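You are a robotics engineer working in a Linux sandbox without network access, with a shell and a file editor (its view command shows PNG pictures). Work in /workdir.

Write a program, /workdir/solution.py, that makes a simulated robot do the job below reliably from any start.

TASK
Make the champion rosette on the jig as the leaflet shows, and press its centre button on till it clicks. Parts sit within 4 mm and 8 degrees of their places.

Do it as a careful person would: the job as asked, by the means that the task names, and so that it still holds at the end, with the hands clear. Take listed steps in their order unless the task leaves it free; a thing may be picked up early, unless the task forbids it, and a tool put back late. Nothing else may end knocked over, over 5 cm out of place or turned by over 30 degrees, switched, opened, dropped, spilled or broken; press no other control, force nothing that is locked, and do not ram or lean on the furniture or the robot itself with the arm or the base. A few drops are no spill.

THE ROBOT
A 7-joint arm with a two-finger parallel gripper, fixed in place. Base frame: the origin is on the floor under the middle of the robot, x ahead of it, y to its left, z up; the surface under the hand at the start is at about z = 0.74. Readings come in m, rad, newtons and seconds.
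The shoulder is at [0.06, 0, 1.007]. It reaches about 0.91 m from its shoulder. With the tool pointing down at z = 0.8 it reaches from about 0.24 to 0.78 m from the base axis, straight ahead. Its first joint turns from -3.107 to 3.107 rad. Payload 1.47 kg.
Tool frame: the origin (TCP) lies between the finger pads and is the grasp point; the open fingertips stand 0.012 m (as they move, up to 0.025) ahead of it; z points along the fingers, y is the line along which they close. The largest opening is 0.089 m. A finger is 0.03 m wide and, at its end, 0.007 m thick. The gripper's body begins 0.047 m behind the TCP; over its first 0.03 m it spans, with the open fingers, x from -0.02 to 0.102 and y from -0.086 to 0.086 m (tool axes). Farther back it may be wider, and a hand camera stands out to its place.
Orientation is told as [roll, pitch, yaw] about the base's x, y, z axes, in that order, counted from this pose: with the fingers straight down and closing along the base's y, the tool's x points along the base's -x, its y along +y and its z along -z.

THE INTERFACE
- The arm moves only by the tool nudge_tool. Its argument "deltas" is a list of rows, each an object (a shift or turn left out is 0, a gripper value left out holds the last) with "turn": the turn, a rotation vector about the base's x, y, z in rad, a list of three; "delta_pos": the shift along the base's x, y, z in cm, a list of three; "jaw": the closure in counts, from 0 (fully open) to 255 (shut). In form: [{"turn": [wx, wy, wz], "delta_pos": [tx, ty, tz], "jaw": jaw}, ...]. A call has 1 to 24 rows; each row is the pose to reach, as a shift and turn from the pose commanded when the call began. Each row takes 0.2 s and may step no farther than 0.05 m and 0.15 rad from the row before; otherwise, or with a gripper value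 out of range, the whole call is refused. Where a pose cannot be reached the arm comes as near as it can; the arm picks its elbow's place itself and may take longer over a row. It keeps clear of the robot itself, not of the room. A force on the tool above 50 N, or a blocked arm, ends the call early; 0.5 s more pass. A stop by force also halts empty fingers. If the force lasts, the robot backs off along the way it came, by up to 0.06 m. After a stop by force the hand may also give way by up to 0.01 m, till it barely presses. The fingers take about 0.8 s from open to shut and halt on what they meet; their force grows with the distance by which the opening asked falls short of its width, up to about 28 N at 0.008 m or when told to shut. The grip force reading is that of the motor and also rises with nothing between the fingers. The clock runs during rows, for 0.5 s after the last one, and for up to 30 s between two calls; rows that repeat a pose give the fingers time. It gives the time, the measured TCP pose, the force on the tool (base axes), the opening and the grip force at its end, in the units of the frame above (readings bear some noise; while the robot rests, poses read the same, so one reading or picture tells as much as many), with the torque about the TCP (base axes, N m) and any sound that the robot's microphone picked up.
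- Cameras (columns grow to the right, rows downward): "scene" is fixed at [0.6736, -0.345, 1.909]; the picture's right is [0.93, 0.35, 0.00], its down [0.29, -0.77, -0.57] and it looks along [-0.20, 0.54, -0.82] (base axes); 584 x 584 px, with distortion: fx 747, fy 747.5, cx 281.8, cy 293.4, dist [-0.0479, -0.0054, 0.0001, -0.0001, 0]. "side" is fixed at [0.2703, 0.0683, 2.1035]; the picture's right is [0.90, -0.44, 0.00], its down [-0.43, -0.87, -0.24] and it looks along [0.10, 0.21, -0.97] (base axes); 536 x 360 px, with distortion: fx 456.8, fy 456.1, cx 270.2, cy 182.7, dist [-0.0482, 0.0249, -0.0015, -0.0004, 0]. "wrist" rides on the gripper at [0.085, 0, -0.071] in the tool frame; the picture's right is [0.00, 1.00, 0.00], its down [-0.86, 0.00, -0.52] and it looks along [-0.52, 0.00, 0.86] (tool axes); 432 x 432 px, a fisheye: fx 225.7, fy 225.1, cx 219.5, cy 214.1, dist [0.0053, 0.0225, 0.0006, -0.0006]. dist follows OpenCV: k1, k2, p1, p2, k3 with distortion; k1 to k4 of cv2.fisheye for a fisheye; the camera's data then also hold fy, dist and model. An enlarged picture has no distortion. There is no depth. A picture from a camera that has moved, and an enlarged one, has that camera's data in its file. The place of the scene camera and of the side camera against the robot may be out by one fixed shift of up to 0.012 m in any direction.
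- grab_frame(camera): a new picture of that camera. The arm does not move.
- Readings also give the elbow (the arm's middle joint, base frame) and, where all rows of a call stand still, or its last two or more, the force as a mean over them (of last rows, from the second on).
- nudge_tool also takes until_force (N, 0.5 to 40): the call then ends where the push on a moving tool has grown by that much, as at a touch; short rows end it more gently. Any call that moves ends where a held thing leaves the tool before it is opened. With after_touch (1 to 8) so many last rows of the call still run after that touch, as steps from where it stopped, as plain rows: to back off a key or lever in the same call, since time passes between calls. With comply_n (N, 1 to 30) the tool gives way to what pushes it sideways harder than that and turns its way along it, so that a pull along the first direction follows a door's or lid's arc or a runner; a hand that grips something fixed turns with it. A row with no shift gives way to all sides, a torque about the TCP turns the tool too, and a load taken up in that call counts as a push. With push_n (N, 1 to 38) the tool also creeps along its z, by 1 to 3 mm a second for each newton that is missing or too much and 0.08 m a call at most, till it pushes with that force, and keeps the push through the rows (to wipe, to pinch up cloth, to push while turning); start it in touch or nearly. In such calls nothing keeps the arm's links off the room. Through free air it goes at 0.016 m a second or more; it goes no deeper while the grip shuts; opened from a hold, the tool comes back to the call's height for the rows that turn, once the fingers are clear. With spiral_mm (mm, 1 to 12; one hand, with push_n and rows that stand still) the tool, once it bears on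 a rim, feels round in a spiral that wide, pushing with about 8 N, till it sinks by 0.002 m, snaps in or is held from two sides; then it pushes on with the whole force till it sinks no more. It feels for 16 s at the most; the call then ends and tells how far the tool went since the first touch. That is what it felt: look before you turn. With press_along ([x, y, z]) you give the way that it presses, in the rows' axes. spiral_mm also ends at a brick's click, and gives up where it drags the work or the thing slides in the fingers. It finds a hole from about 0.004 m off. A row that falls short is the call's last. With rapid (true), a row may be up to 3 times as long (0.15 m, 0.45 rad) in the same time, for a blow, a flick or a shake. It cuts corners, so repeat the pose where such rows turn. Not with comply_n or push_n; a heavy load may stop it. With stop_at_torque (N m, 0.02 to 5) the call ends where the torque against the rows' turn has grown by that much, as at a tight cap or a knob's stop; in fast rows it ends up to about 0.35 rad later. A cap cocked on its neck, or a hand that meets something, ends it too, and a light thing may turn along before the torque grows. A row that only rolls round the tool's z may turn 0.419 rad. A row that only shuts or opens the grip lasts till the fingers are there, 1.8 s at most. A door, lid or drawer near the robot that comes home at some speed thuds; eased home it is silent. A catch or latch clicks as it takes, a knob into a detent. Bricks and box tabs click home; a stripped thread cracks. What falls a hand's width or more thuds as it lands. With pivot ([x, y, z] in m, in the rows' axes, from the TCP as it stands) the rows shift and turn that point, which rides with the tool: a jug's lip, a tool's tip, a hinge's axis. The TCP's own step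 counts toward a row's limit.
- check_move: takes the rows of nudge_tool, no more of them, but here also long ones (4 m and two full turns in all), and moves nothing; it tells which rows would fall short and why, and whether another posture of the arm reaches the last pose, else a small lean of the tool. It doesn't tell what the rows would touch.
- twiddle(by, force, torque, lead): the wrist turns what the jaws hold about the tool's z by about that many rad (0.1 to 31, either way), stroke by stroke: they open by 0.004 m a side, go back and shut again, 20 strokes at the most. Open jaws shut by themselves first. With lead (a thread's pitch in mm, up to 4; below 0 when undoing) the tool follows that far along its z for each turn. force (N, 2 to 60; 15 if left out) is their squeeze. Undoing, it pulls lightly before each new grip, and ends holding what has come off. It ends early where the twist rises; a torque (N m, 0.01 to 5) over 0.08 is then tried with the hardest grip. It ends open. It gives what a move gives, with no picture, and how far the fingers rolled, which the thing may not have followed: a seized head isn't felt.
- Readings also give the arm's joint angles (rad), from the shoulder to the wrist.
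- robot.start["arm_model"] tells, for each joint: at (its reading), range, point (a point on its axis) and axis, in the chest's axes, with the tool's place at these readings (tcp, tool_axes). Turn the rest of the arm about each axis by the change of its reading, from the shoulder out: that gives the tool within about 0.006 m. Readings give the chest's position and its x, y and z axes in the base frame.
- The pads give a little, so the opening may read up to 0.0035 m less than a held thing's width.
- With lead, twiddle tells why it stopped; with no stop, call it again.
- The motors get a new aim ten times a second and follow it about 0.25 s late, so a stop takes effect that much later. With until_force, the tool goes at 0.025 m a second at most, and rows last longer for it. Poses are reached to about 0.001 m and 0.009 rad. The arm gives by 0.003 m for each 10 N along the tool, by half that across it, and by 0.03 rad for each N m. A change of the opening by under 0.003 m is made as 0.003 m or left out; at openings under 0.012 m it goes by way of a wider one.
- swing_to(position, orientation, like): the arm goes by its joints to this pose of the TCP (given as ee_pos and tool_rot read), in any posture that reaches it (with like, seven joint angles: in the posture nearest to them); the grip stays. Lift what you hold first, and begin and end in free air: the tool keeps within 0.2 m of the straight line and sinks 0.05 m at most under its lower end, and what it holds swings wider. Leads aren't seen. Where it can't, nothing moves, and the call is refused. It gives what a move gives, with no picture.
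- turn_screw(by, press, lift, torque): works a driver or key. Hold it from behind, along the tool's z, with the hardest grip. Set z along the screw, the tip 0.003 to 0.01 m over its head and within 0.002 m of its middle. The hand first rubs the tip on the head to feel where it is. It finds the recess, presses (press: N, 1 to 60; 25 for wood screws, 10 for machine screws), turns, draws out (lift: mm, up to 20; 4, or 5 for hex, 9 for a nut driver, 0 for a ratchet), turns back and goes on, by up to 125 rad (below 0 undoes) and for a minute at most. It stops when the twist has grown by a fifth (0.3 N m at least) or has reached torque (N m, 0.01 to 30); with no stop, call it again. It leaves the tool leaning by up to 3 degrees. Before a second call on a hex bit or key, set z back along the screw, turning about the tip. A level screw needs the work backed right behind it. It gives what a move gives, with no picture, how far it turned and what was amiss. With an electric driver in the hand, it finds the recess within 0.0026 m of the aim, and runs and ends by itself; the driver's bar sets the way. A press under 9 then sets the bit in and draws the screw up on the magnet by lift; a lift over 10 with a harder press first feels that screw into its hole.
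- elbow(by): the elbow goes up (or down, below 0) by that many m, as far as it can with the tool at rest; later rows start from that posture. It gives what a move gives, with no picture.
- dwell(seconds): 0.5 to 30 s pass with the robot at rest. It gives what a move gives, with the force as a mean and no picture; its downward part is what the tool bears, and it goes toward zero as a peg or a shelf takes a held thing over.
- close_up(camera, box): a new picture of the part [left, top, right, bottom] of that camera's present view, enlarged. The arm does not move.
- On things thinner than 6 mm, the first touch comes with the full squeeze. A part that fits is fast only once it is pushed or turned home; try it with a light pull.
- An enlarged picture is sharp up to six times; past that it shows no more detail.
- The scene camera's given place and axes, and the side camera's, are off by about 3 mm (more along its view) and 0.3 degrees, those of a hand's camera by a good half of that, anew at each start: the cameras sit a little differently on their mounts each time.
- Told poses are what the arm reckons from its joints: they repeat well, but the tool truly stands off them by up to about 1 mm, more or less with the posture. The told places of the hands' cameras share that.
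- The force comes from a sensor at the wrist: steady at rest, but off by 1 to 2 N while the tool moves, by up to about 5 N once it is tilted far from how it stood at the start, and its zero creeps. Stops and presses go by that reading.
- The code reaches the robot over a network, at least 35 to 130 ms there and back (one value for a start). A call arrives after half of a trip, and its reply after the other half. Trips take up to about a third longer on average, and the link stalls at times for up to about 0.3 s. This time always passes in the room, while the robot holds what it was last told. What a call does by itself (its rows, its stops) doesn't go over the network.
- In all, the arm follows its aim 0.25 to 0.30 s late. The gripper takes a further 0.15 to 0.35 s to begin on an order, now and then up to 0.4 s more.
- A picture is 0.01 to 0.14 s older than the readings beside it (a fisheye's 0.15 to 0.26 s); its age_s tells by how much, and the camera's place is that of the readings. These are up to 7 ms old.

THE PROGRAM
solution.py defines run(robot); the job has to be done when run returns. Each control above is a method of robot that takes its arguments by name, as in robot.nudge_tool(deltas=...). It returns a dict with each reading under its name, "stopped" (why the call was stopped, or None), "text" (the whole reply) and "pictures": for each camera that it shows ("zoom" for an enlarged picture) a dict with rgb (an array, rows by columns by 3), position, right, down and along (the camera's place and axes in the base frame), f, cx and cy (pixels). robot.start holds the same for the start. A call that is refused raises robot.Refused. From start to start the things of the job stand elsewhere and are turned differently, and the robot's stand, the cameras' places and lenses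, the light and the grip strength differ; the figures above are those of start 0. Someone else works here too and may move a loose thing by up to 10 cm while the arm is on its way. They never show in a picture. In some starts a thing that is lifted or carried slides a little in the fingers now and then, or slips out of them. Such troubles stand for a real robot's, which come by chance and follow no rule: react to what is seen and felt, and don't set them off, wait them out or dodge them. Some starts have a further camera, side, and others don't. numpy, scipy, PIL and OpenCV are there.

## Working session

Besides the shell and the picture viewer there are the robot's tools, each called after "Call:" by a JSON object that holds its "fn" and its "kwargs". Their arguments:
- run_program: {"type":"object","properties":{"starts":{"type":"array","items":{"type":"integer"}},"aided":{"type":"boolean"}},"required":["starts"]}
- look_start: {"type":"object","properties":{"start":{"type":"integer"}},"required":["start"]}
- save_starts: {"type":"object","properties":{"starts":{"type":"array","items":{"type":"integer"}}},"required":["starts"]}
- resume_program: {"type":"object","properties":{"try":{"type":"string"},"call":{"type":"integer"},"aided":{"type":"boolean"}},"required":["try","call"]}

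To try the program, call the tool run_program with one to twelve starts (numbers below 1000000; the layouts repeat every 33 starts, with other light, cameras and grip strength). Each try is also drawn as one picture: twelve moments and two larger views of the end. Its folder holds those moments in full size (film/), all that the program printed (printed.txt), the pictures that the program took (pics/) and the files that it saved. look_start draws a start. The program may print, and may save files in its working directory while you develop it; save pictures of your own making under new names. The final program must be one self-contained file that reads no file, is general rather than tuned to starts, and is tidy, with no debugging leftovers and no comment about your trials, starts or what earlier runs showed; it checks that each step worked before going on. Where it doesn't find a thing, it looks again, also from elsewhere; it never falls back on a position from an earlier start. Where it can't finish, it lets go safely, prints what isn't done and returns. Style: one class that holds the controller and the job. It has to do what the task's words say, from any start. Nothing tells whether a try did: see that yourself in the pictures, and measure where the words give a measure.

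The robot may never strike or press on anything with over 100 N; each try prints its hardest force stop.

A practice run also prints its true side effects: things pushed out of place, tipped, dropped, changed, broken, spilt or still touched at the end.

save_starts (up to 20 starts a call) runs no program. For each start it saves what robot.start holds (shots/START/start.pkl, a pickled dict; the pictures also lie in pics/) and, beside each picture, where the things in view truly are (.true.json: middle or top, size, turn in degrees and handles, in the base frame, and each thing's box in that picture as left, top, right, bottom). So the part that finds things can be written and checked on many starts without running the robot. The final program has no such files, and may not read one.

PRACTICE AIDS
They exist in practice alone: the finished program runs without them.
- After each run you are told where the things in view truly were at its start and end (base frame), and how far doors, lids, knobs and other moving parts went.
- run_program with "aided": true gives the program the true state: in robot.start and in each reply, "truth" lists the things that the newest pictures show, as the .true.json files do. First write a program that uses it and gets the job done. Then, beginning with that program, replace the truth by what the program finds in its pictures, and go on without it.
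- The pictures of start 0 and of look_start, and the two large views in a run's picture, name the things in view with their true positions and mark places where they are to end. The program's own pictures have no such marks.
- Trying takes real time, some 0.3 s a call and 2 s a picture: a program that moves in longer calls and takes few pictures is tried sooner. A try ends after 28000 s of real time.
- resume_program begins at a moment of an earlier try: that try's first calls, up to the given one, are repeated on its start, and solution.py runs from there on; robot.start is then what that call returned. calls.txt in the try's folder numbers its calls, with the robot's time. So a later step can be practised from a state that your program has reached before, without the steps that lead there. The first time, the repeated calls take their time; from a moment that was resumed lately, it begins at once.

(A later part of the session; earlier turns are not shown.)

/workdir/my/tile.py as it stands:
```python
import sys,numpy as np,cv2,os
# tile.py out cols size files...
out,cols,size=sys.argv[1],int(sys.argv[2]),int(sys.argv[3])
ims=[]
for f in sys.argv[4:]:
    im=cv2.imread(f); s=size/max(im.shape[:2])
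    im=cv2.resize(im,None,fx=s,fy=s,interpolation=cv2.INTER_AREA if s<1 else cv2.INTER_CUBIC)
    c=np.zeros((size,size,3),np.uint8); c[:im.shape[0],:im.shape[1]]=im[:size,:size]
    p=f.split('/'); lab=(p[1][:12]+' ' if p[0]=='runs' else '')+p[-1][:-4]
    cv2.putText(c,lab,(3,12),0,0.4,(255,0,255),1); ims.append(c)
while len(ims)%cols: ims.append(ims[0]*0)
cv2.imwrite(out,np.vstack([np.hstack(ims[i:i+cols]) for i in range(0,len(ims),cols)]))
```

View /workdir/my/t.png

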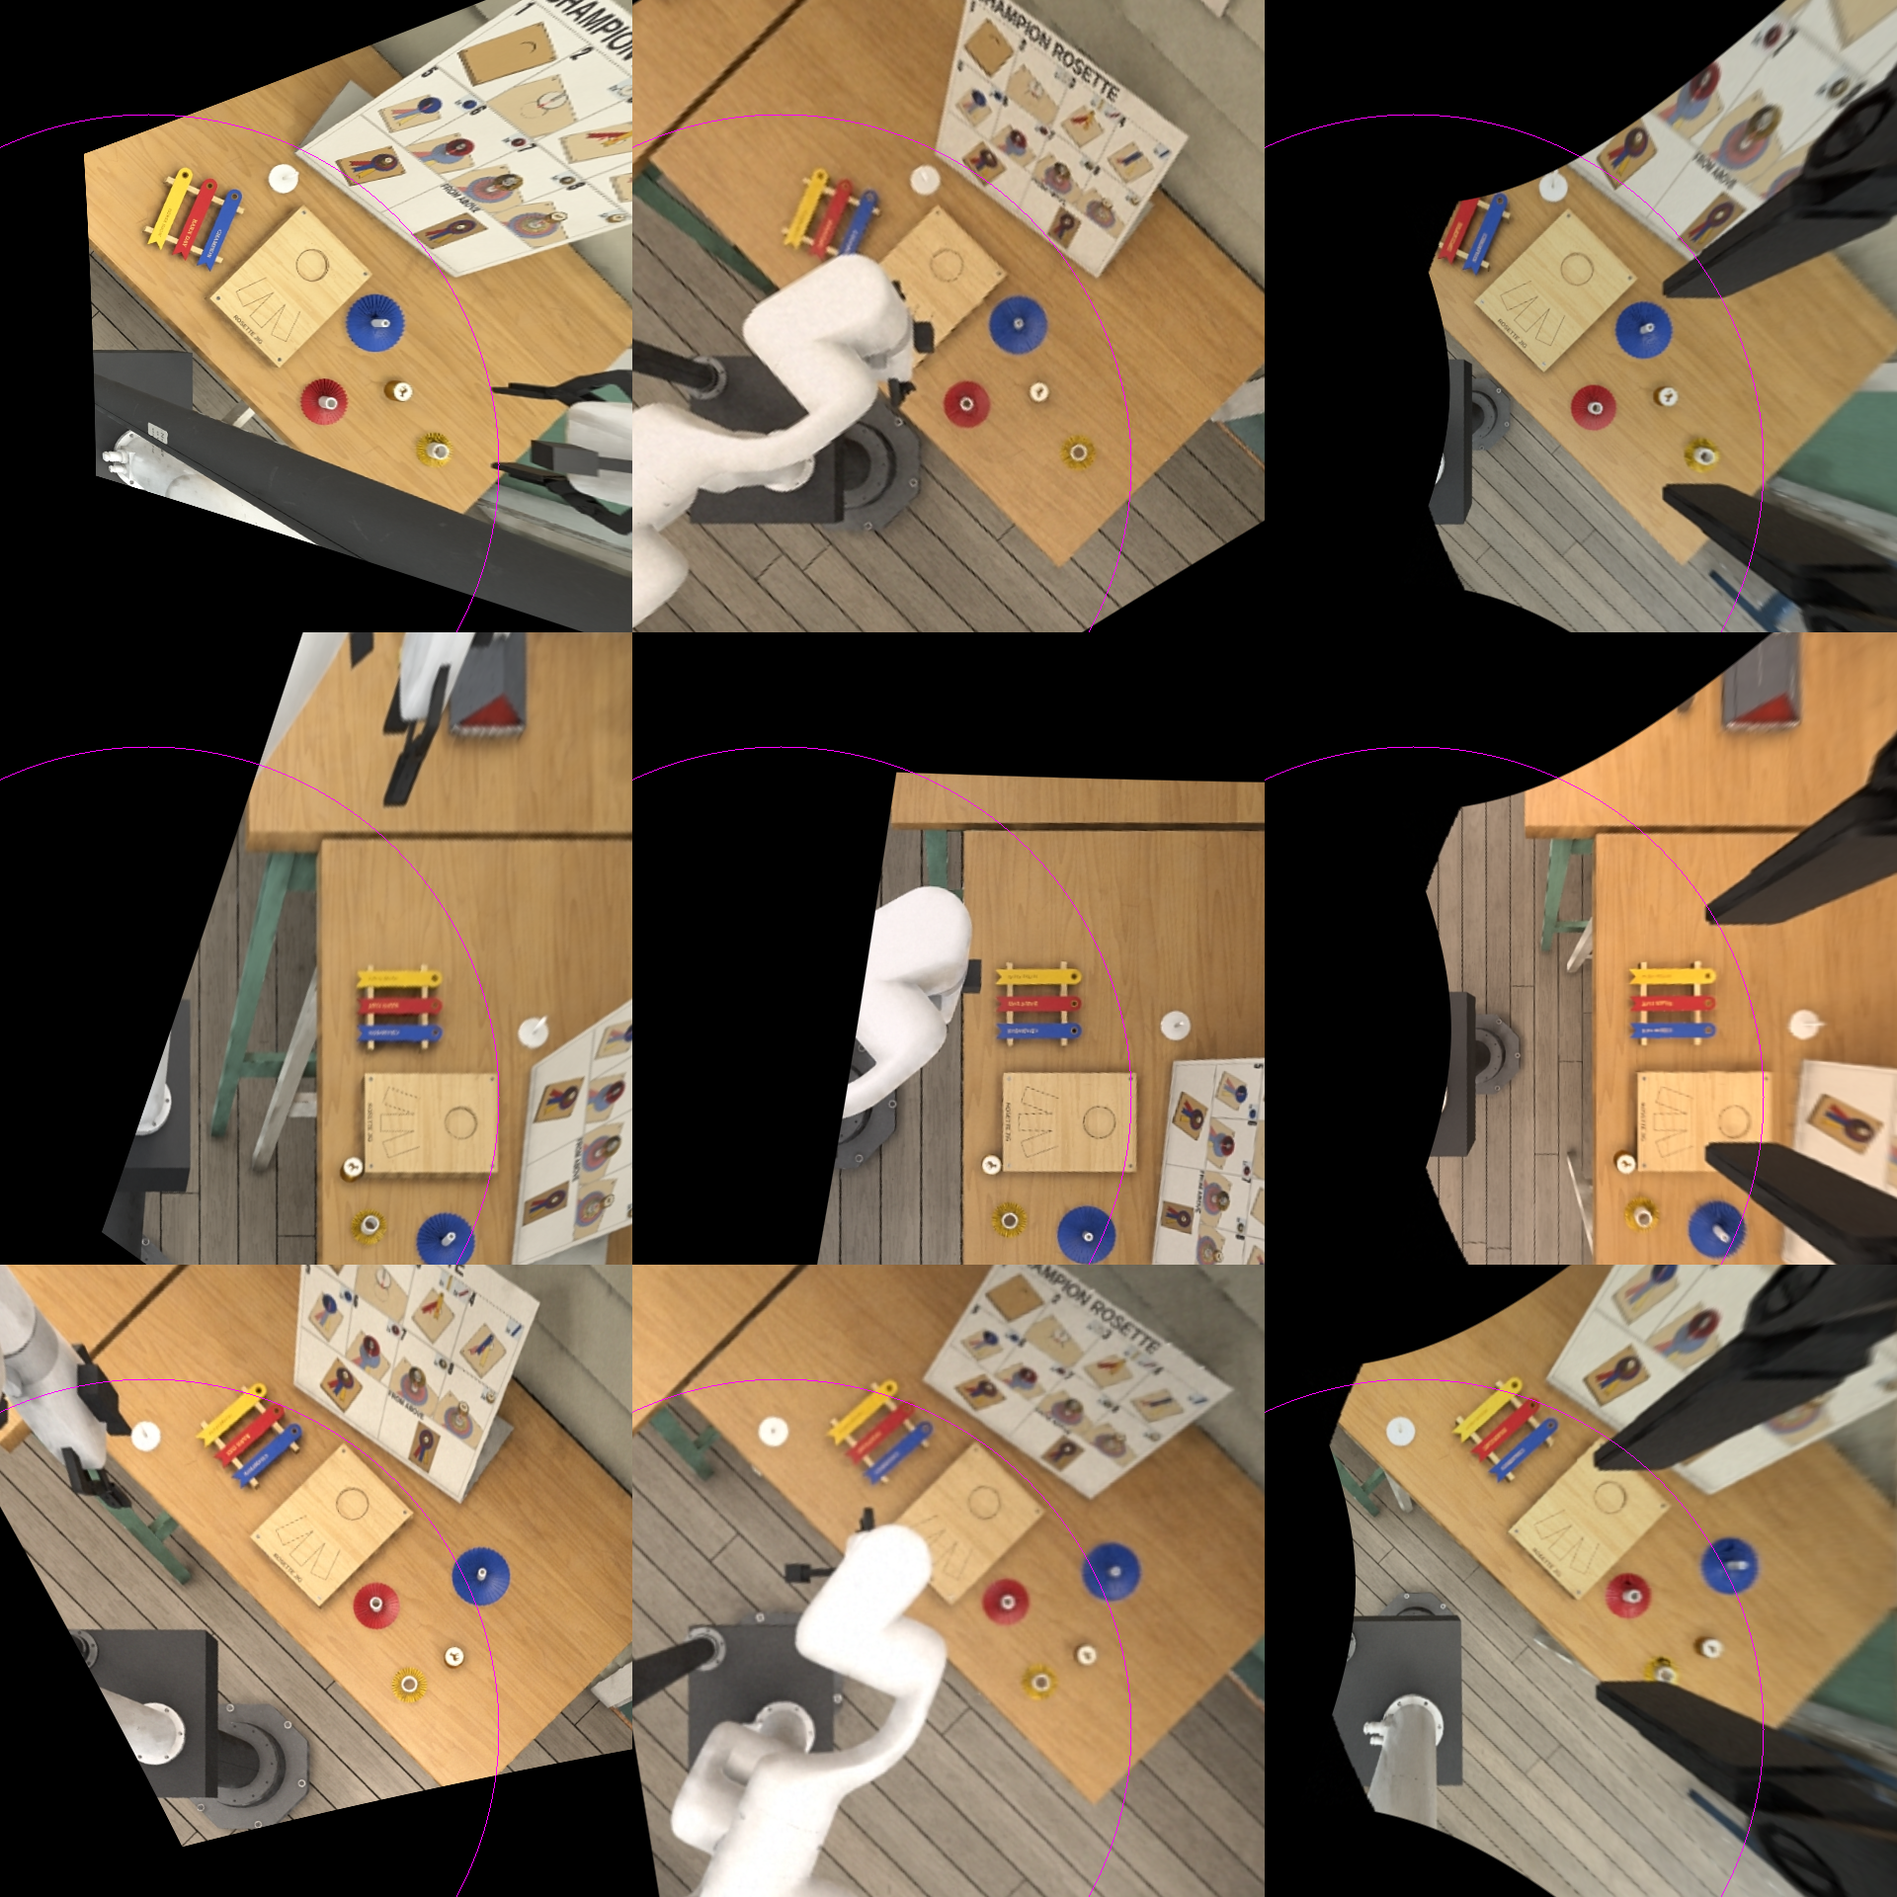

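```bash
cd /workdir; cat > my/base.py <<'E'
import numpy as np, cv2, pickle
from scipy.spatial.transform import Rotation as Rot
R0=np.diag([-1.,1,-1])
def rot(psi,t=0.):
    x=np.array([np.cos(t)*np.cos(psi),np.cos(t)*np.sin(psi),np.sin(t)])
    z=np.array([np.sin(t)*np.cos(psi),np.sin(t)*np.sin(psi),-np.cos(t)])
    return np.column_stack([x,np.cross(z,x),z])
def axes(p):
    R=np.array([p['right'],p['down'],p['along']],float); u,s,v=np.linalg.svd(R); return u@v
def project(p,X):
    c=(np.asarray(X,float)-p['position'])@axes(p).T
    m=p.get('model'); k=p.get('dist')
    if m=='fisheye':
        r=np.hypot(c[...,0],c[...,1])+1e-12; t=np.arctan2(r,c[...,2]); t2=t*t
        d=t*(1+t2*(k[0]+t2*(k[1]+t2*(k[2]+t2*k[3])))); x,y=c[...,0]/r*d,c[...,1]/r*d
    else:
        x,y=c[...,0]/c[...,2],c[...,1]/c[...,2]
        if m=='radial':
            r2=np.minimum(x*x+y*y,2.5); g=1+r2*(k[0]+r2*(k[1]+r2*k[4])); x,y=x*g,y*g
    return np.stack([p['f']*x+p['cx'],p.get('fy',p['f'])*y+p['cy']],-1)
class B:
    def __init__(s,robot):
        s.r=robot; s.read(robot.start); s.cp,s.cR=s.p.copy(),s.R.copy(); s.log=[]
        s.truth={t['name']:t for t in robot.start.get('truth',[])}
        s.w=robot.grab_frame(camera='wrist')['pictures']['wrist']; s.scene=robot.grab_frame(camera='scene')['pictures']['scene']
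        s.mp=s.R.T@(s.w['position']-s.p); s.mR=axes(s.w)@s.R
    def read(s,r):
        s.last=r; s.p=np.array(r['ee_pos']); s.R=Rot.from_euler('xyz',r['tool_rot']).as_matrix()@R0
    def show(s,tag):
        r=s.last
        print(tag,'t',r['t'],'p',s.p,'err',((s.p-s.cp)*1e3).round(1),(Rot.from_matrix(s.R@s.cR.T).as_rotvec()*1e3).round(0),'F',r['wrist_force'],'M',r['moment'],'gap',r['finger_gap'],r['grasp_force'],r['stopped'],
          {k:v for k,v in r.items() if k not in ('stopped','text','t','ee_pos','tool_rot','wrist_force','moment','finger_gap','grasp_force','joint angles','elbow',"joints allow a turn about the tool's z of",'chest position','chest axes','truth','pictures')})
    def move(s,p,R=None,jaw=None,step=.04,hold=0,tag='move',**kw):
        p=np.array(p,float); R=s.cR if R is None else R
        d=p-s.cp; w=Rot.from_matrix(R@s.cR.T).as_rotvec()
        n=int(max(1,np.ceil(np.linalg.norm(d)/step),np.ceil(np.linalg.norm(w)/.14)))
        if n+hold>24:
            s.move(s.cp+d/2,Rot.from_rotvec(w/2).as_matrix()@s.cR,jaw,step,**kw); return s.move(p,R,jaw,step,hold,tag,**kw)
        rows=[dict(delta_pos=(d*100*min(i,n)/n).tolist(),turn=(w*min(i,n)/n).tolist()) for i in range(1,n+1+hold)]
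        if jaw is not None:
            for r in rows: r['jaw']=jaw
        s.read(s.r.nudge_tool(deltas=rows,**kw)); s.cp,s.cR=p,R; s.show(tag)
        if s.last['stopped'] or np.linalg.norm(s.p-s.cp)>.003: s.cp=s.p.copy()
    def swing(s,p,R):
        j1=np.arctan2(p[1],p[0]-.06); psi=np.arctan2(R[1,0],R[0,0])
        s.read(s.r.swing_to(position=list(map(float,p)),orientation=Rot.from_matrix(R@R0).as_euler('xyz').tolist(),like=[float(j1),0,0,1.9,0,1.25,float((j1-psi+np.pi)%(2*np.pi)-np.pi)]))
        s.cp,s.cR=np.array(p,float),R; s.show('swing'); print(s.last['joint angles'])
    def wcam(s):
        A=s.mR@s.R.T; return dict(s.w,position=s.p+s.R@s.mp,right=A[0],down=A[1],along=A[2])
    def keep(s,tag,r,pic):
        s.log.append(dict(tag=tag,pic=pic,p=s.p,R=s.R,gap=s.last['finger_gap'],truth=r.get('truth')))
        for t in r.get('truth') or []: s.truth[t['name']]=t
        return pic
    def grab(s,tag,cam='wrist'):
        r=s.r.grab_frame(camera=cam); return s.keep(tag,r,r['pictures'][cam])
    def zoom(s,tag,X,rad,cam='wrist'):
        c=s.wcam() if cam=='wrist' else s.scene; X=np.array(X,float)
        u=project(c,X); h=max(c['f']*rad/np.linalg.norm(X-c['position']),c['rgb'].shape[0]/12)
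        u=np.clip(u,h,c['rgb'].shape[0]-h)
        r=s.r.close_up(camera=cam,box=[int(round(v)) for v in (u[0]-h,u[1]-h,u[0]+h,u[1]+h)]); return s.keep(tag,r,r['pictures']['zoom'])
    def save(s): pickle.dump(s.log,open('log.pkl','wb'))
E
cat my/base.py > solution.py; cat >> solution.py <<'E'
def run(robot):
    b=B(robot); print(b.mp,b.mR)
    ring=np.array([.393,.401,.755]); a=np.radians(45); u=lambda a:np.array([np.cos(a),np.sin(a),0]); Z=np.array([0,0,1.])
    b.swing(ring-.11*u(a)+.18*Z,rot(a))
    b.grab('jig'); b.zoom('jig',ring-.06*u(a),.16)
    for d in (-1.5,1.5,2.8):
        b.move(ring-.06*u(a)-.05*u(a+d)+.15*Z,rot(a+d),hold=2); b.zoom('jig',ring-.06*u(a),.16)
    b.move(ring-.085*u(a)+.07*Z,rot(a),hold=2); b.zoom('ring',ring,.045)
    b.move(ring+.05*Z,rot(a),hold=2); b.zoom('ring',ring,.045)
    p=b.cp.copy()
    for k in range(1,7): b.move(p+[.0003*k,0,0],tag='small')
    for k in range(1,7): b.move(p+[.0018,0,-.0003*k],tag='small')
    for k in range(1,4): b.move(b.cp,rot(a+.002*k),tag='small')
    spot=ring+.06*u(a+1.57)
    for jaw in (0,80,128,170,200,225,255):
        b.move(spot+.035*Z,rot(a),hold=1); b.move(b.cp,jaw=jaw,hold=2,tag='jaw%d'%jaw); b.zoom('fingers',b.p-.01*Z,.06 if jaw<100 else .04)
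        b.move(spot+.0*Z,step=.002,until_force=3,tag='touch'); print(b.last['text'][:200] if jaw==0 else '')
        b.move(b.cp,hold=2,tag='rest')
    b.move(spot+.08*Z,jaw=0)
    for n,rad in (('backing disc',.04),('red streamer',.1),('blue frill',.07),('red frill',.06),('yellow frill',.045),('centre button',.03)):
        c=np.array(b.truth[n]['centre']); h=np.arctan2(c[1],c[0]-.06)
        if 'streamer' in n: h=np.radians(b.truth[n]['yaw']+90)
        if 'disc' in n: h+=.6
        b.move(c-.085*u(h)+.08*Z,rot(h),hold=2); b.zoom(n,c,rad)
        if 'streamer' in n:
            for m in ('red','yellow','blue'):
                b.zoom(m+' eye',np.array(b.truth[m+' streamer']['centre'])+.069*u(h),.02)
        else:
            b.move(c+.05*Z,rot(h),hold=2); b.zoom(n,c,.025); b.grab(n)
            b.move(c+.08*Z,rot(h))
    b.save()
E
```

```text
(no output)
```

Call:
{"fn": "run_program", "kwargs": {"starts": [29], "aided": true}}

```text
start 29: the program ran to its end; ended at 105 s after 101 calls; force stops 0; side effects: none; picture: runs/004_start29/film.png
truly, at the start (base frame, m): backing disc middle [0.351, 0.578, 0.755], turned -126.0 degrees; red streamer middle [0.162, 0.494, 0.753], turned -23.0 degrees; yellow streamer middle [0.111, 0.516, 0.753], turned -23.0 degrees; blue streamer middle [0.213, 0.473, 0.753], turned -23.0 degrees; blue frill middle [0.542, 0.278, 0.749], turned 98.0 degrees; red frill middle [0.436, 0.115, 0.748], turned 30.0 degrees; yellow frill middle [0.664, 0.016, 0.746], turned 123.0 degrees; centre button middle [0.584, 0.139, 0.747], turned -148.0 degrees
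truly, at the end (base frame, m): backing disc middle [0.351, 0.578, 0.755], turned -126.0 degrees; red streamer middle [0.162, 0.494, 0.753], turned -23.0 degrees; yellow streamer middle [0.111, 0.516, 0.753], turned -23.0 degrees; blue streamer middle [0.213, 0.473, 0.753], turned -23.0 degrees; blue frill middle [0.542, 0.278, 0.749], turned 98.0 degrees; red frill middle [0.436, 0.115, 0.748], turned 30.0 degrees; yellow frill middle [0.664, 0.016, 0.746], turned 123.0 degrees; centre button middle [0.584, 0.139, 0.747], turned -148.0 degrees; rosette leaflet middle [0.596, 0.578, 0.873], turned -38.0 degrees

move t 80.3 p [0.3627 0.4937 0.8344] err [ 0.4 -0.1 -0.6] [-2. -0. -1.] F [0.1, 0.0, 0.3] M [-0.02, 0.0, 0.0] gap 0.0883 0.1 None {'mean force': [0.17, 0.09, 0.35]}
move t 81.9 p [0.3512 0.5779 0.8049] err [ 0.2 -0.1 -0.1] [-2. -0. -1.] F [0.2, 0.0, 0.2] M [-0.01, 0.03, 0.0] gap 0.0883 0.1 None {'mean force': [0.25, 0.35, 0.31]}
move t 83.0 p [0.3514 0.5785 0.8351] err [0.4 0.5 0.1] [ 0.  0. -1.] F [0.2, -0.1, 0.4] M [0.01, 0.03, 0.01] gap 0.0883 0.0 None {}
move t 85.3 p [0.1285 0.4157 0.8329] err [-0.3 -0.1 -0.1] [ 1. -3.  1.] F [0.2, -0.3, 0.3] M [0.03, 0.03, 0.0] gap 0.0883 0.2 None {'mean force': [-0.26, -0.16, 0.27]}
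move t 88.5 p [0.4682 0.2355 0.8288] err [-0.2 -0.  -0.2] [ 1. -3.  0.] F [0.3, 0.1, 0.4] M [-0.04, 0.05, 0.01] gap 0.0883 0.1 None {'mean force': [0.55, -0.06, 0.52]}
move t 90.2 p [0.5418 0.2781 0.7983] err [-0.2  0.1 -0.7] [ 0. -1.  0.] F [0.2, 0.2, 0.2] M [-0.04, 0.03, 0.01] gap 0.0883 0.0 None {'mean force': [0.58, 0.37, 0.18]}
move t 91.1 p [0.5414 0.2773 0.8281] err [-0.6 -0.7 -0.9] [ 0. -1.  0.] F [0.2, 0.1, 0.1] M [-0.02, 0.04, 0.0] gap 0.0883 0.1 None {}
move t 93.5 p [0.3549 0.0901 0.8278] err [ 0.2 -0.  -0.2] [1. 3. 1.] F [0.2, 0.5, 0.4] M [-0.08, 0.04, 0.0] gap 0.0883 0.0 None {'mean force': [-0.23, -0.09, 0.35]}
move t 95.1 p [0.4362 0.115  0.7977] err [ 0.2  0.  -0.3] [ 0.  0. -1.] F [0.1, 0.0, 0.4] M [-0.01, 0.0, 0.01] gap 0.0883 0.1 None {'mean force': [0.54, 0.22, 0.23]}
move t 96.0 p [0.4361 0.115  0.8279] err [ 0.1  0.  -0.1] [ 1. -2. -1.] F [0.3, 0.1, 0.4] M [-0.03, 0.04, 0.01] gap 0.0883 0.1 None {}
move t 98.0 p [0.5791 0.0131 0.8261] err [ 0.1 -0.6  0.1] [ 4. -4.  3.] F [0.0, 0.2, 0.5] M [-0.04, 0.01, 0.01] gap 0.0883 0.1 None {'mean force': [0.49, 0.04, 0.46]}
move t 99.6 p [0.6643 0.0162 0.796 ] err [0.3 0.2 0. ] [ 3.  0. -2.] F [0.1, 0.0, 0.4] M [0.01, 0.0, 0.0] gap 0.0883 0.1 None {'mean force': [0.53, 0.31, 0.4]}
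move t 100.5 p [0.6636 0.0158 0.825 ] err [-0.4 -0.2 -1. ] [ 2.  0. -2.] F [0.1, 0.3, 0.4] M [-0.03, 0.02, 0.0] gap 0.0883 0.1 None {}
move t 102.5 p [0.5018 0.1169 0.8268] err [-0.  -0.3 -0.2] [ 2.  1. -5.] F [0.1, 0.1, 0.5] M [-0.02, 0.0, 0.01] gap 0.0883 0.1 None {'mean force': [-0.26, 0.21, 0.54]}
move t 104.1 p [0.5841 0.1393 0.7969] err [ 0.1  0.3 -0.1] [ 2. -1. -5.] F [0.2, 0.1, 0.4] M [-0.02, 0.03, 0.01] gap 0.0883 0.0 None {'mean force': [0.77, 0.25, 0.17]}
move t 105.2 p [0.5842 0.1391 0.8264] err [ 0.2  0.1 -0.6] [ 2. -1. -5.] F [0.1, 0.3, 0.2] M [-0.05, 0.02, 0.0] gap 0.0883 0.0 None {}
```

```bash
cd /workdir; D=runs/004_start29; ls $D; head -75 $D/printed.txt | sed 's/M \[[^]]*\]//; s/mean force/mf/' | cut -c1-230; python3 my/tile.py my/t.png 5 380 $(ls $D/pics/*zoom.png | head -13) ;  python3 my/tile.py my/t2.png 4 432 $(ls $D/pics/*zoom.png | tail -n +14)
```

```text
calls.txt
film
film.png
log.pkl
pics
printed.txt
solution.py
[ 0.08516986 -0.00086037 -0.06981673] [[-1.72989967e-03  9.99998151e-01  8.39800015e-04]
 [-8.56303753e-01 -1.04758876e-03 -5.16471475e-01]
 [-5.16469640e-01 -1.61256774e-03  8.56303982e-01]]
swing t 3.7 p [0.3154 0.323  0.9348] err [ 0.2 -0.2 -0.2] [ 0. -3.  0.] F [0.3, 0.2, 0.2]  gap 0.0888 0.1 None {}
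[0.915, -0.155, -0.012, 2.306, -0.005, 0.99, 0.12]
move t 7.0 p [0.3122 0.3917 0.9045] err [-0.6  0.4 -0.5] [-1. -4.  1.] F [0.1, 0.1, 0.3]  gap 0.0888 0.1 None {'mf': [0.24, 0.09, 0.38]}
move t 12.5 p [0.3836 0.321  0.9051] err [0.3 0.2 0.1] [ 2.  1. -3.] F [0.2, 0.1, 0.3]  gap 0.0888 0.0 None {'mf': [0.26, 0.09, 0.21]}
move t 15.5 p [0.3954 0.3799 0.9053] err [-0.3 -0.1  0.3] [-3.  2.  1.] F [0.1, 0.0, 0.1]  gap 0.0888 0.0 None {'mf': [0.1, 0.09, 0.13]}
move t 20.6 p [0.3329 0.3407 0.8248] err [ 0.  -0.2 -0.2] [-4. -1. -4.] F [0.2, 0.2, 0.2]  gap 0.0888 0.0 None {'mf': [0.26, 0.15, 0.18]}
move t 22.2 p [0.3931 0.4014 0.805 ] err [0.1 0.4 0. ] [-4. -1. -4.] F [0.2, 0.0, 0.2]  gap 0.0888 0.0 None {'mf': [0.63, 0.44, -0.02]}
small t 23.0 p [0.3929 0.4012 0.8048] err [-0.4  0.2 -0.2] [-4. -1. -4.] F [0.2, -0.1, 0.1]  gap 0.0888 0.0 None {}
small t 23.8 p [0.3941 0.4013 0.8049] err [ 0.5  0.3 -0.1] [-4. -1. -4.] F [0.1, 0.3, 0.2]  gap 0.0888 0.0 None {}
small t 24.6 p [0.394  0.4014 0.8048] err [ 0.1  0.4 -0.2] [-4. -1. -4.] F [0.2, 0.1, 0.1]  gap 0.0888 0.0 None {}
small t 25.4 p [0.394  0.4014 0.8049] err [-0.2  0.4 -0.1] [-4. -1. -4.] F [0.3, 0.1, 0.1]  gap 0.0888 0.1 None {}
small t 26.2 p [0.394  0.4014 0.8049] err [-0.5  0.4 -0.1] [-4. -1. -4.] F [0.2, 0.1, 0.1]  gap 0.0888 0.0 None {}
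small t 27.0 p [0.395  0.4012 0.8047] err [ 0.2  0.2 -0.3] [-4. -1. -4.] F [0.6, 0.0, 0.1]  gap 0.0888 0.1 None {}
small t 27.8 p [0.3949 0.4012 0.8048] err [0.1 0.2 0.1] [-4. -1. -4.] F [0.5, -0.1, 0.1]  gap 0.0888 0.0 None {}
small t 28.5 p [0.3949 0.4012 0.8048] err [0.1 0.2 0.4] [-4. -1. -4.] F [0.5, 0.0, 0.1]  gap 0.0888 0.1 None {}
small t 29.4 p [0.3948 0.4015 0.8038] err [-0.   0.5 -0.3] [-4. -1. -4.] F [0.5, -0.1, 0.2]  gap 0.0888 0.1 None {}
small t 30.2 p [0.3948 0.4015 0.804 ] err [-0.   0.5  0.2] [-4. -1. -4.] F [0.4, -0.1, 0.2]  gap 0.0888 0.1 None {}
small t 31.0 p [0.3948 0.4015 0.804 ] err [-0.   0.5  0.5] [-4. -1. -4.] F [0.4, 0.0, 0.2]  gap 0.0888 0.0 None {}
small t 31.8 p [0.3949 0.4014 0.8027] err [ 0.1  0.4 -0.5] [-4. -1. -4.] F [0.4, -0.3, 0.1]  gap 0.0888 0.1 None {}
small t 32.6 p [0.3949 0.4014 0.8029] err [ 0.1  0.4 -0.3] [-4. -1. -6.] F [0.3, -0.2, 0.1]  gap 0.0888 0.0 None {}
small t 33.4 p [0.3949 0.4014 0.8029] err [ 0.1  0.4 -0.3] [-4. -1.  3.] F [0.4, 0.0, 0.1]  gap 0.0888 0.2 None {}
small t 34.1 p [0.395  0.4014 0.8029] err [ 0.2  0.4 -0.3] [-4. -1. -1.] F [0.4, 0.0, 0.0]  gap 0.0888 0.0 None {}
move t 35.3 p [0.3503 0.4435 0.7895] err [-0.3  0.  -0.5] [-4. -1.  1.] F [0.2, 0.1, -0.1]  gap 0.0888 0.0 None {}
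jaw0 t 36.5 p [0.3504 0.4433 0.7899] err [-0.2 -0.2 -0.1] [-1. -1.  1.] F [0.2, 0.1, 0.0]  gap 0.0888 0.0 None {'mf': [0.23, 0.11, -0.02]}
touch t 40.1 p [0.3505 0.4435 0.7653] err [-0.1  0.  10.3] [-2. -2.  1.] F [-0.1, 0.2, 0.8]  gap 0.0888 0.0 stopped in row 15: the force on the tool changed by as much as was asked; the commanded pose now lies on the row's line, a
t: 40.1
ee_pos: [0.3505, 0.4435, 0.7653]
tool_rot: [0.003, 0.0, -2.355]
wrist_force: [-0.1, 0.2, 0.8]
moment: [-0.05, 0.01, 0.01]
finger_gap: 0.0888
grasp_force: 0.0
joint angles: [0.983, 0.501, 0.01,
rest t 41.3 p [0.3506 0.4435 0.7654] err [0.1 0.  0.1] [-2. -2.  1.] F [0.1, 0.2, 0.6]  gap 0.0888 0.0 None {'mf': [0.03, 0.26, 0.63]}
move t 42.3 p [0.3504 0.4433 0.7906] err [-0.2 -0.2  0.6] [-1. -1.  1.] F [0.5, 0.2, 0.3]  gap 0.0888 0.1 None {}
jaw80 t 43.9 p [0.3504 0.4433 0.7905] err [-0.2 -0.2  0.5] [-1. -1.  1.] F [0.4, 0.3, 0.2]  gap 0.0608 0.1 None {'mf': [0.45, 0.2, 0.15]}
touch t 46.2 p [0.3502 0.4438 0.7773] err [-0.4  0.3 22.3] [-1. -1.  1.] F [0.1, -0.1, 1.1]  gap 0.0608 0.2 stopped in row 9: the force on the tool changed by as much as was asked; the commanded pose now lies on the row's line, as

rest t 47.4 p [0.3502 0.4439 0.7772] err [ 0.   0.1 -0.1] [-1. -1.  1.] F [-0.1, 0.3, 0.7]  gap 0.0608 0.2 None {'mf': [-0.13, 0.24, 0.67]}
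move t 48.4 p [0.351  0.4431 0.7898] err [ 0.4 -0.4 -0.2] [-1. -1.  1.] F [0.1, 0.3, 0.0]  gap 0.0608 0.1 None {}
jaw128 t 50.0 p [0.351  0.4431 0.7898] err [ 0.4 -0.4 -0.2] [-1. -1.  1.] F [0.1, 0.2, 0.1]  gap 0.044 0.0 None {'mf': [0.12, 0.29, 0.05]}
touch t 52.0 p [0.3512 0.4436 0.78  ] err [ 0.6  0.1 25. ] [-1. -1.  1.] F [0.4, -0.1, 1.0]  gap 0.044 0.0 stopped in row 7: the force on the tool changed by as much as was asked; the commanded pose now lies on the row's line, as 

rest t 53.2 p [0.3511 0.4437 0.78  ] err [-0.1  0.1  0. ] [-1. -1.  1.] F [0.5, 0.1, 0.4]  gap 0.044 0.0 None {'mf': [0.41, 0.1, 0.54]}
move t 54.2 p [0.3508 0.4434 0.7897] err [ 0.2 -0.1 -0.3] [-1. -1.  1.] F [0.3, 0.1, 0.1]  gap 0.044 0.1 None {}
jaw170 t 56.0 p [0.3508 0.4434 0.7897] err [ 0.2 -0.1 -0.3] [-1. -1.  1.] F [0.2, 0.1, 0.2]  gap 0.0301 0.1 None {'mf': [0.28, 0.07, 0.08]}
touch t 57.8 p [0.3506 0.443  0.7811] err [-0.  -0.5 26.1] [-1. -1.  1.] F [0.3, 0.1, 0.8]  gap 0.0301 0.1 stopped in row 6: the force on the tool changed by as much as was asked; the commanded pose now lies on the row's line, as 

rest t 59.0 p [0.3506 0.443  0.7811] err [0. 0. 0.] [-1. -1.  1.] F [0.3, 0.0, 0.4]  gap 0.0301 0.1 None {'mf': [0.24, 0.07, 0.56]}
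move t 60.0 p [0.3508 0.4433 0.7904] err [ 0.2 -0.2  0.4] [-1. -1.  1.] F [0.3, 0.0, 0.2]  gap 0.0301 0.1 None {}
jaw200 t 61.8 p [0.3508 0.4432 0.7904] err [ 0.2 -0.3  0.4] [-1. -1.  1.] F [0.4, 0.0, 0.2]  gap 0.0189 0.1 None {'mf': [0.35, -0.01, 0.2]}
touch t 63.8 p [0.3508 0.4434 0.7815] err [ 0.2 -0.1 26.5] [-1. -1.  1.] F [0.3, -0.1, 0.8]  gap 0.0189 0.1 stopped in row 7: the force on the tool changed by as much as was asked; the commanded pose now lies on the row's line, as

rest t 65.0 p [0.3508 0.4435 0.7815] err [0.  0.1 0. ] [-1. -1.  1.] F [0.4, 0.0, 0.5]  gap 0.0189 0.0 None {'mf': [0.36, -0.01, 0.54]}
move t 66.0 p [0.3504 0.4433 0.7903] err [-0.2 -0.2  0.3] [-1. -1.  1.] F [0.4, 0.1, 0.1]  gap 0.0189 0.0 None {}
jaw225 t 67.5 p [0.3504 0.4433 0.7902] err [-0.2 -0.2  0.2] [-1. -1.  1.] F [0.2, 0.2, 0.1]  gap 0.0109 0.1 None {'mf': [0.28, 0.21, 0.12]}
touch t 69.5 p [0.3508 0.4436 0.7814] err [ 0.2  0.1 26.4] [-1. -1.  1.] F [0.3, -0.2, 0.6]  gap 0.0109 0.0 stopped in row 7: the force on the tool changed by as much as was asked; the commanded pose now lies on the row's line, as

rest t 70.7 p [0.3508 0.4437 0.7814] err [0.  0.1 0. ] [-1. -1.  1.] F [0.3, 0.0, 0.3]  gap 0.0109 0.0 None {'mf': [0.29, -0.09, 0.37]}
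move t 71.6 p [0.3504 0.4434 0.7897] err [-0.2 -0.1 -0.3] [-1. -1.  1.] F [0.2, 0.1, 0.4]  gap 0.0109 0.0 None {}
jaw255 t 73.2 p [0.3504 0.4434 0.7897] err [-0.2 -0.1 -0.3] [-1. -1.  1.] F [0.2, 0.1, 0.4]  gap 0.0 22.6 None {'mf': [0.25, 0.1, 0.41]}
touch t 75.1 p [0.35   0.4436 0.7808] err [-0.6  0.1 25.8] [-1. -1.  1.] F [0.1, 0.3, 0.7]  gap 0.0 22.5 stopped in row 6: the force on the tool changed by as much as was asked; the commanded pose now lies on the row's line, as fa

rest t 76.4 p [0.3501 0.4437 0.7808] err [0.1 0.1 0. ] [-1. -1.  1.] F [0.1, 0.2, 0.3]  gap 0.0 22.7 None {'mf': [0.19, 0.26, 0.48]}
move t 77.9 p [0.351  0.4432 0.8351] err [ 0.4 -0.3  0.1] [4. 4. 2.] F [0.2, 0.1, 0.3]  gap 0.0883 0.1 None {}
move t 80.3 p [0.3627 0.4937 0.8344] err [ 0.4 -0.1 -0.6] [-2. -0. -1.] F [0.1, 0.0, 0.3]  gap 0.0883 0.1 None {'mf': [0.17, 0.09, 0.35]}
move t 81.9 p [0.3512 0.5779 0.8049] err [ 0.2 -0.1 -0.1] [-2. -0. -1.] F [0.2, 0.0, 0.2]  gap 0.0883 0.1 None {'mf': [0.25, 0.35, 0.31]}
move t 83.0 p [0.3514 0.5785 0.8351] err [0.4 0.5 0.1] [ 0.  0. -1.] F [0.2, -0.1, 0.4]  gap 0.0883 0.0 None {}
move t 85.3 p [0.1285 0.4157 0.8329] err [-0.3 -0.1 -0.1] [ 1. -3.  1.] F [0.2, -0.3, 0.3]  gap 0.0883 0.2 None {'mf': [-0.26, -0.16, 0.27]}
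move t 88.5 p [0.4682 0.2355 0.8288] err [-0.2 -0.  -0.2] [ 1. -3.  0.] F [0.3, 0.1, 0.4]  gap 0.0883 0.1 None {'mf': [0.55, -0.06, 0.52]}
move t 90.2 p [0.5418 0.2781 0.7983] err [-0.2  0.1 -0.7] [ 0. -1.  0.] F [0.2, 0.2, 0.2]  gap 0.0883 0.0 None {'mf': [0.58, 0.37, 0.18]}
move t 91.1 p [0.5414 0.2773 0.8281] err [-0.6 -0.7 -0.9] [ 0. -1.  0.] F [0.2, 0.1, 0.1]  gap 0.0883 0.1 None {}
```

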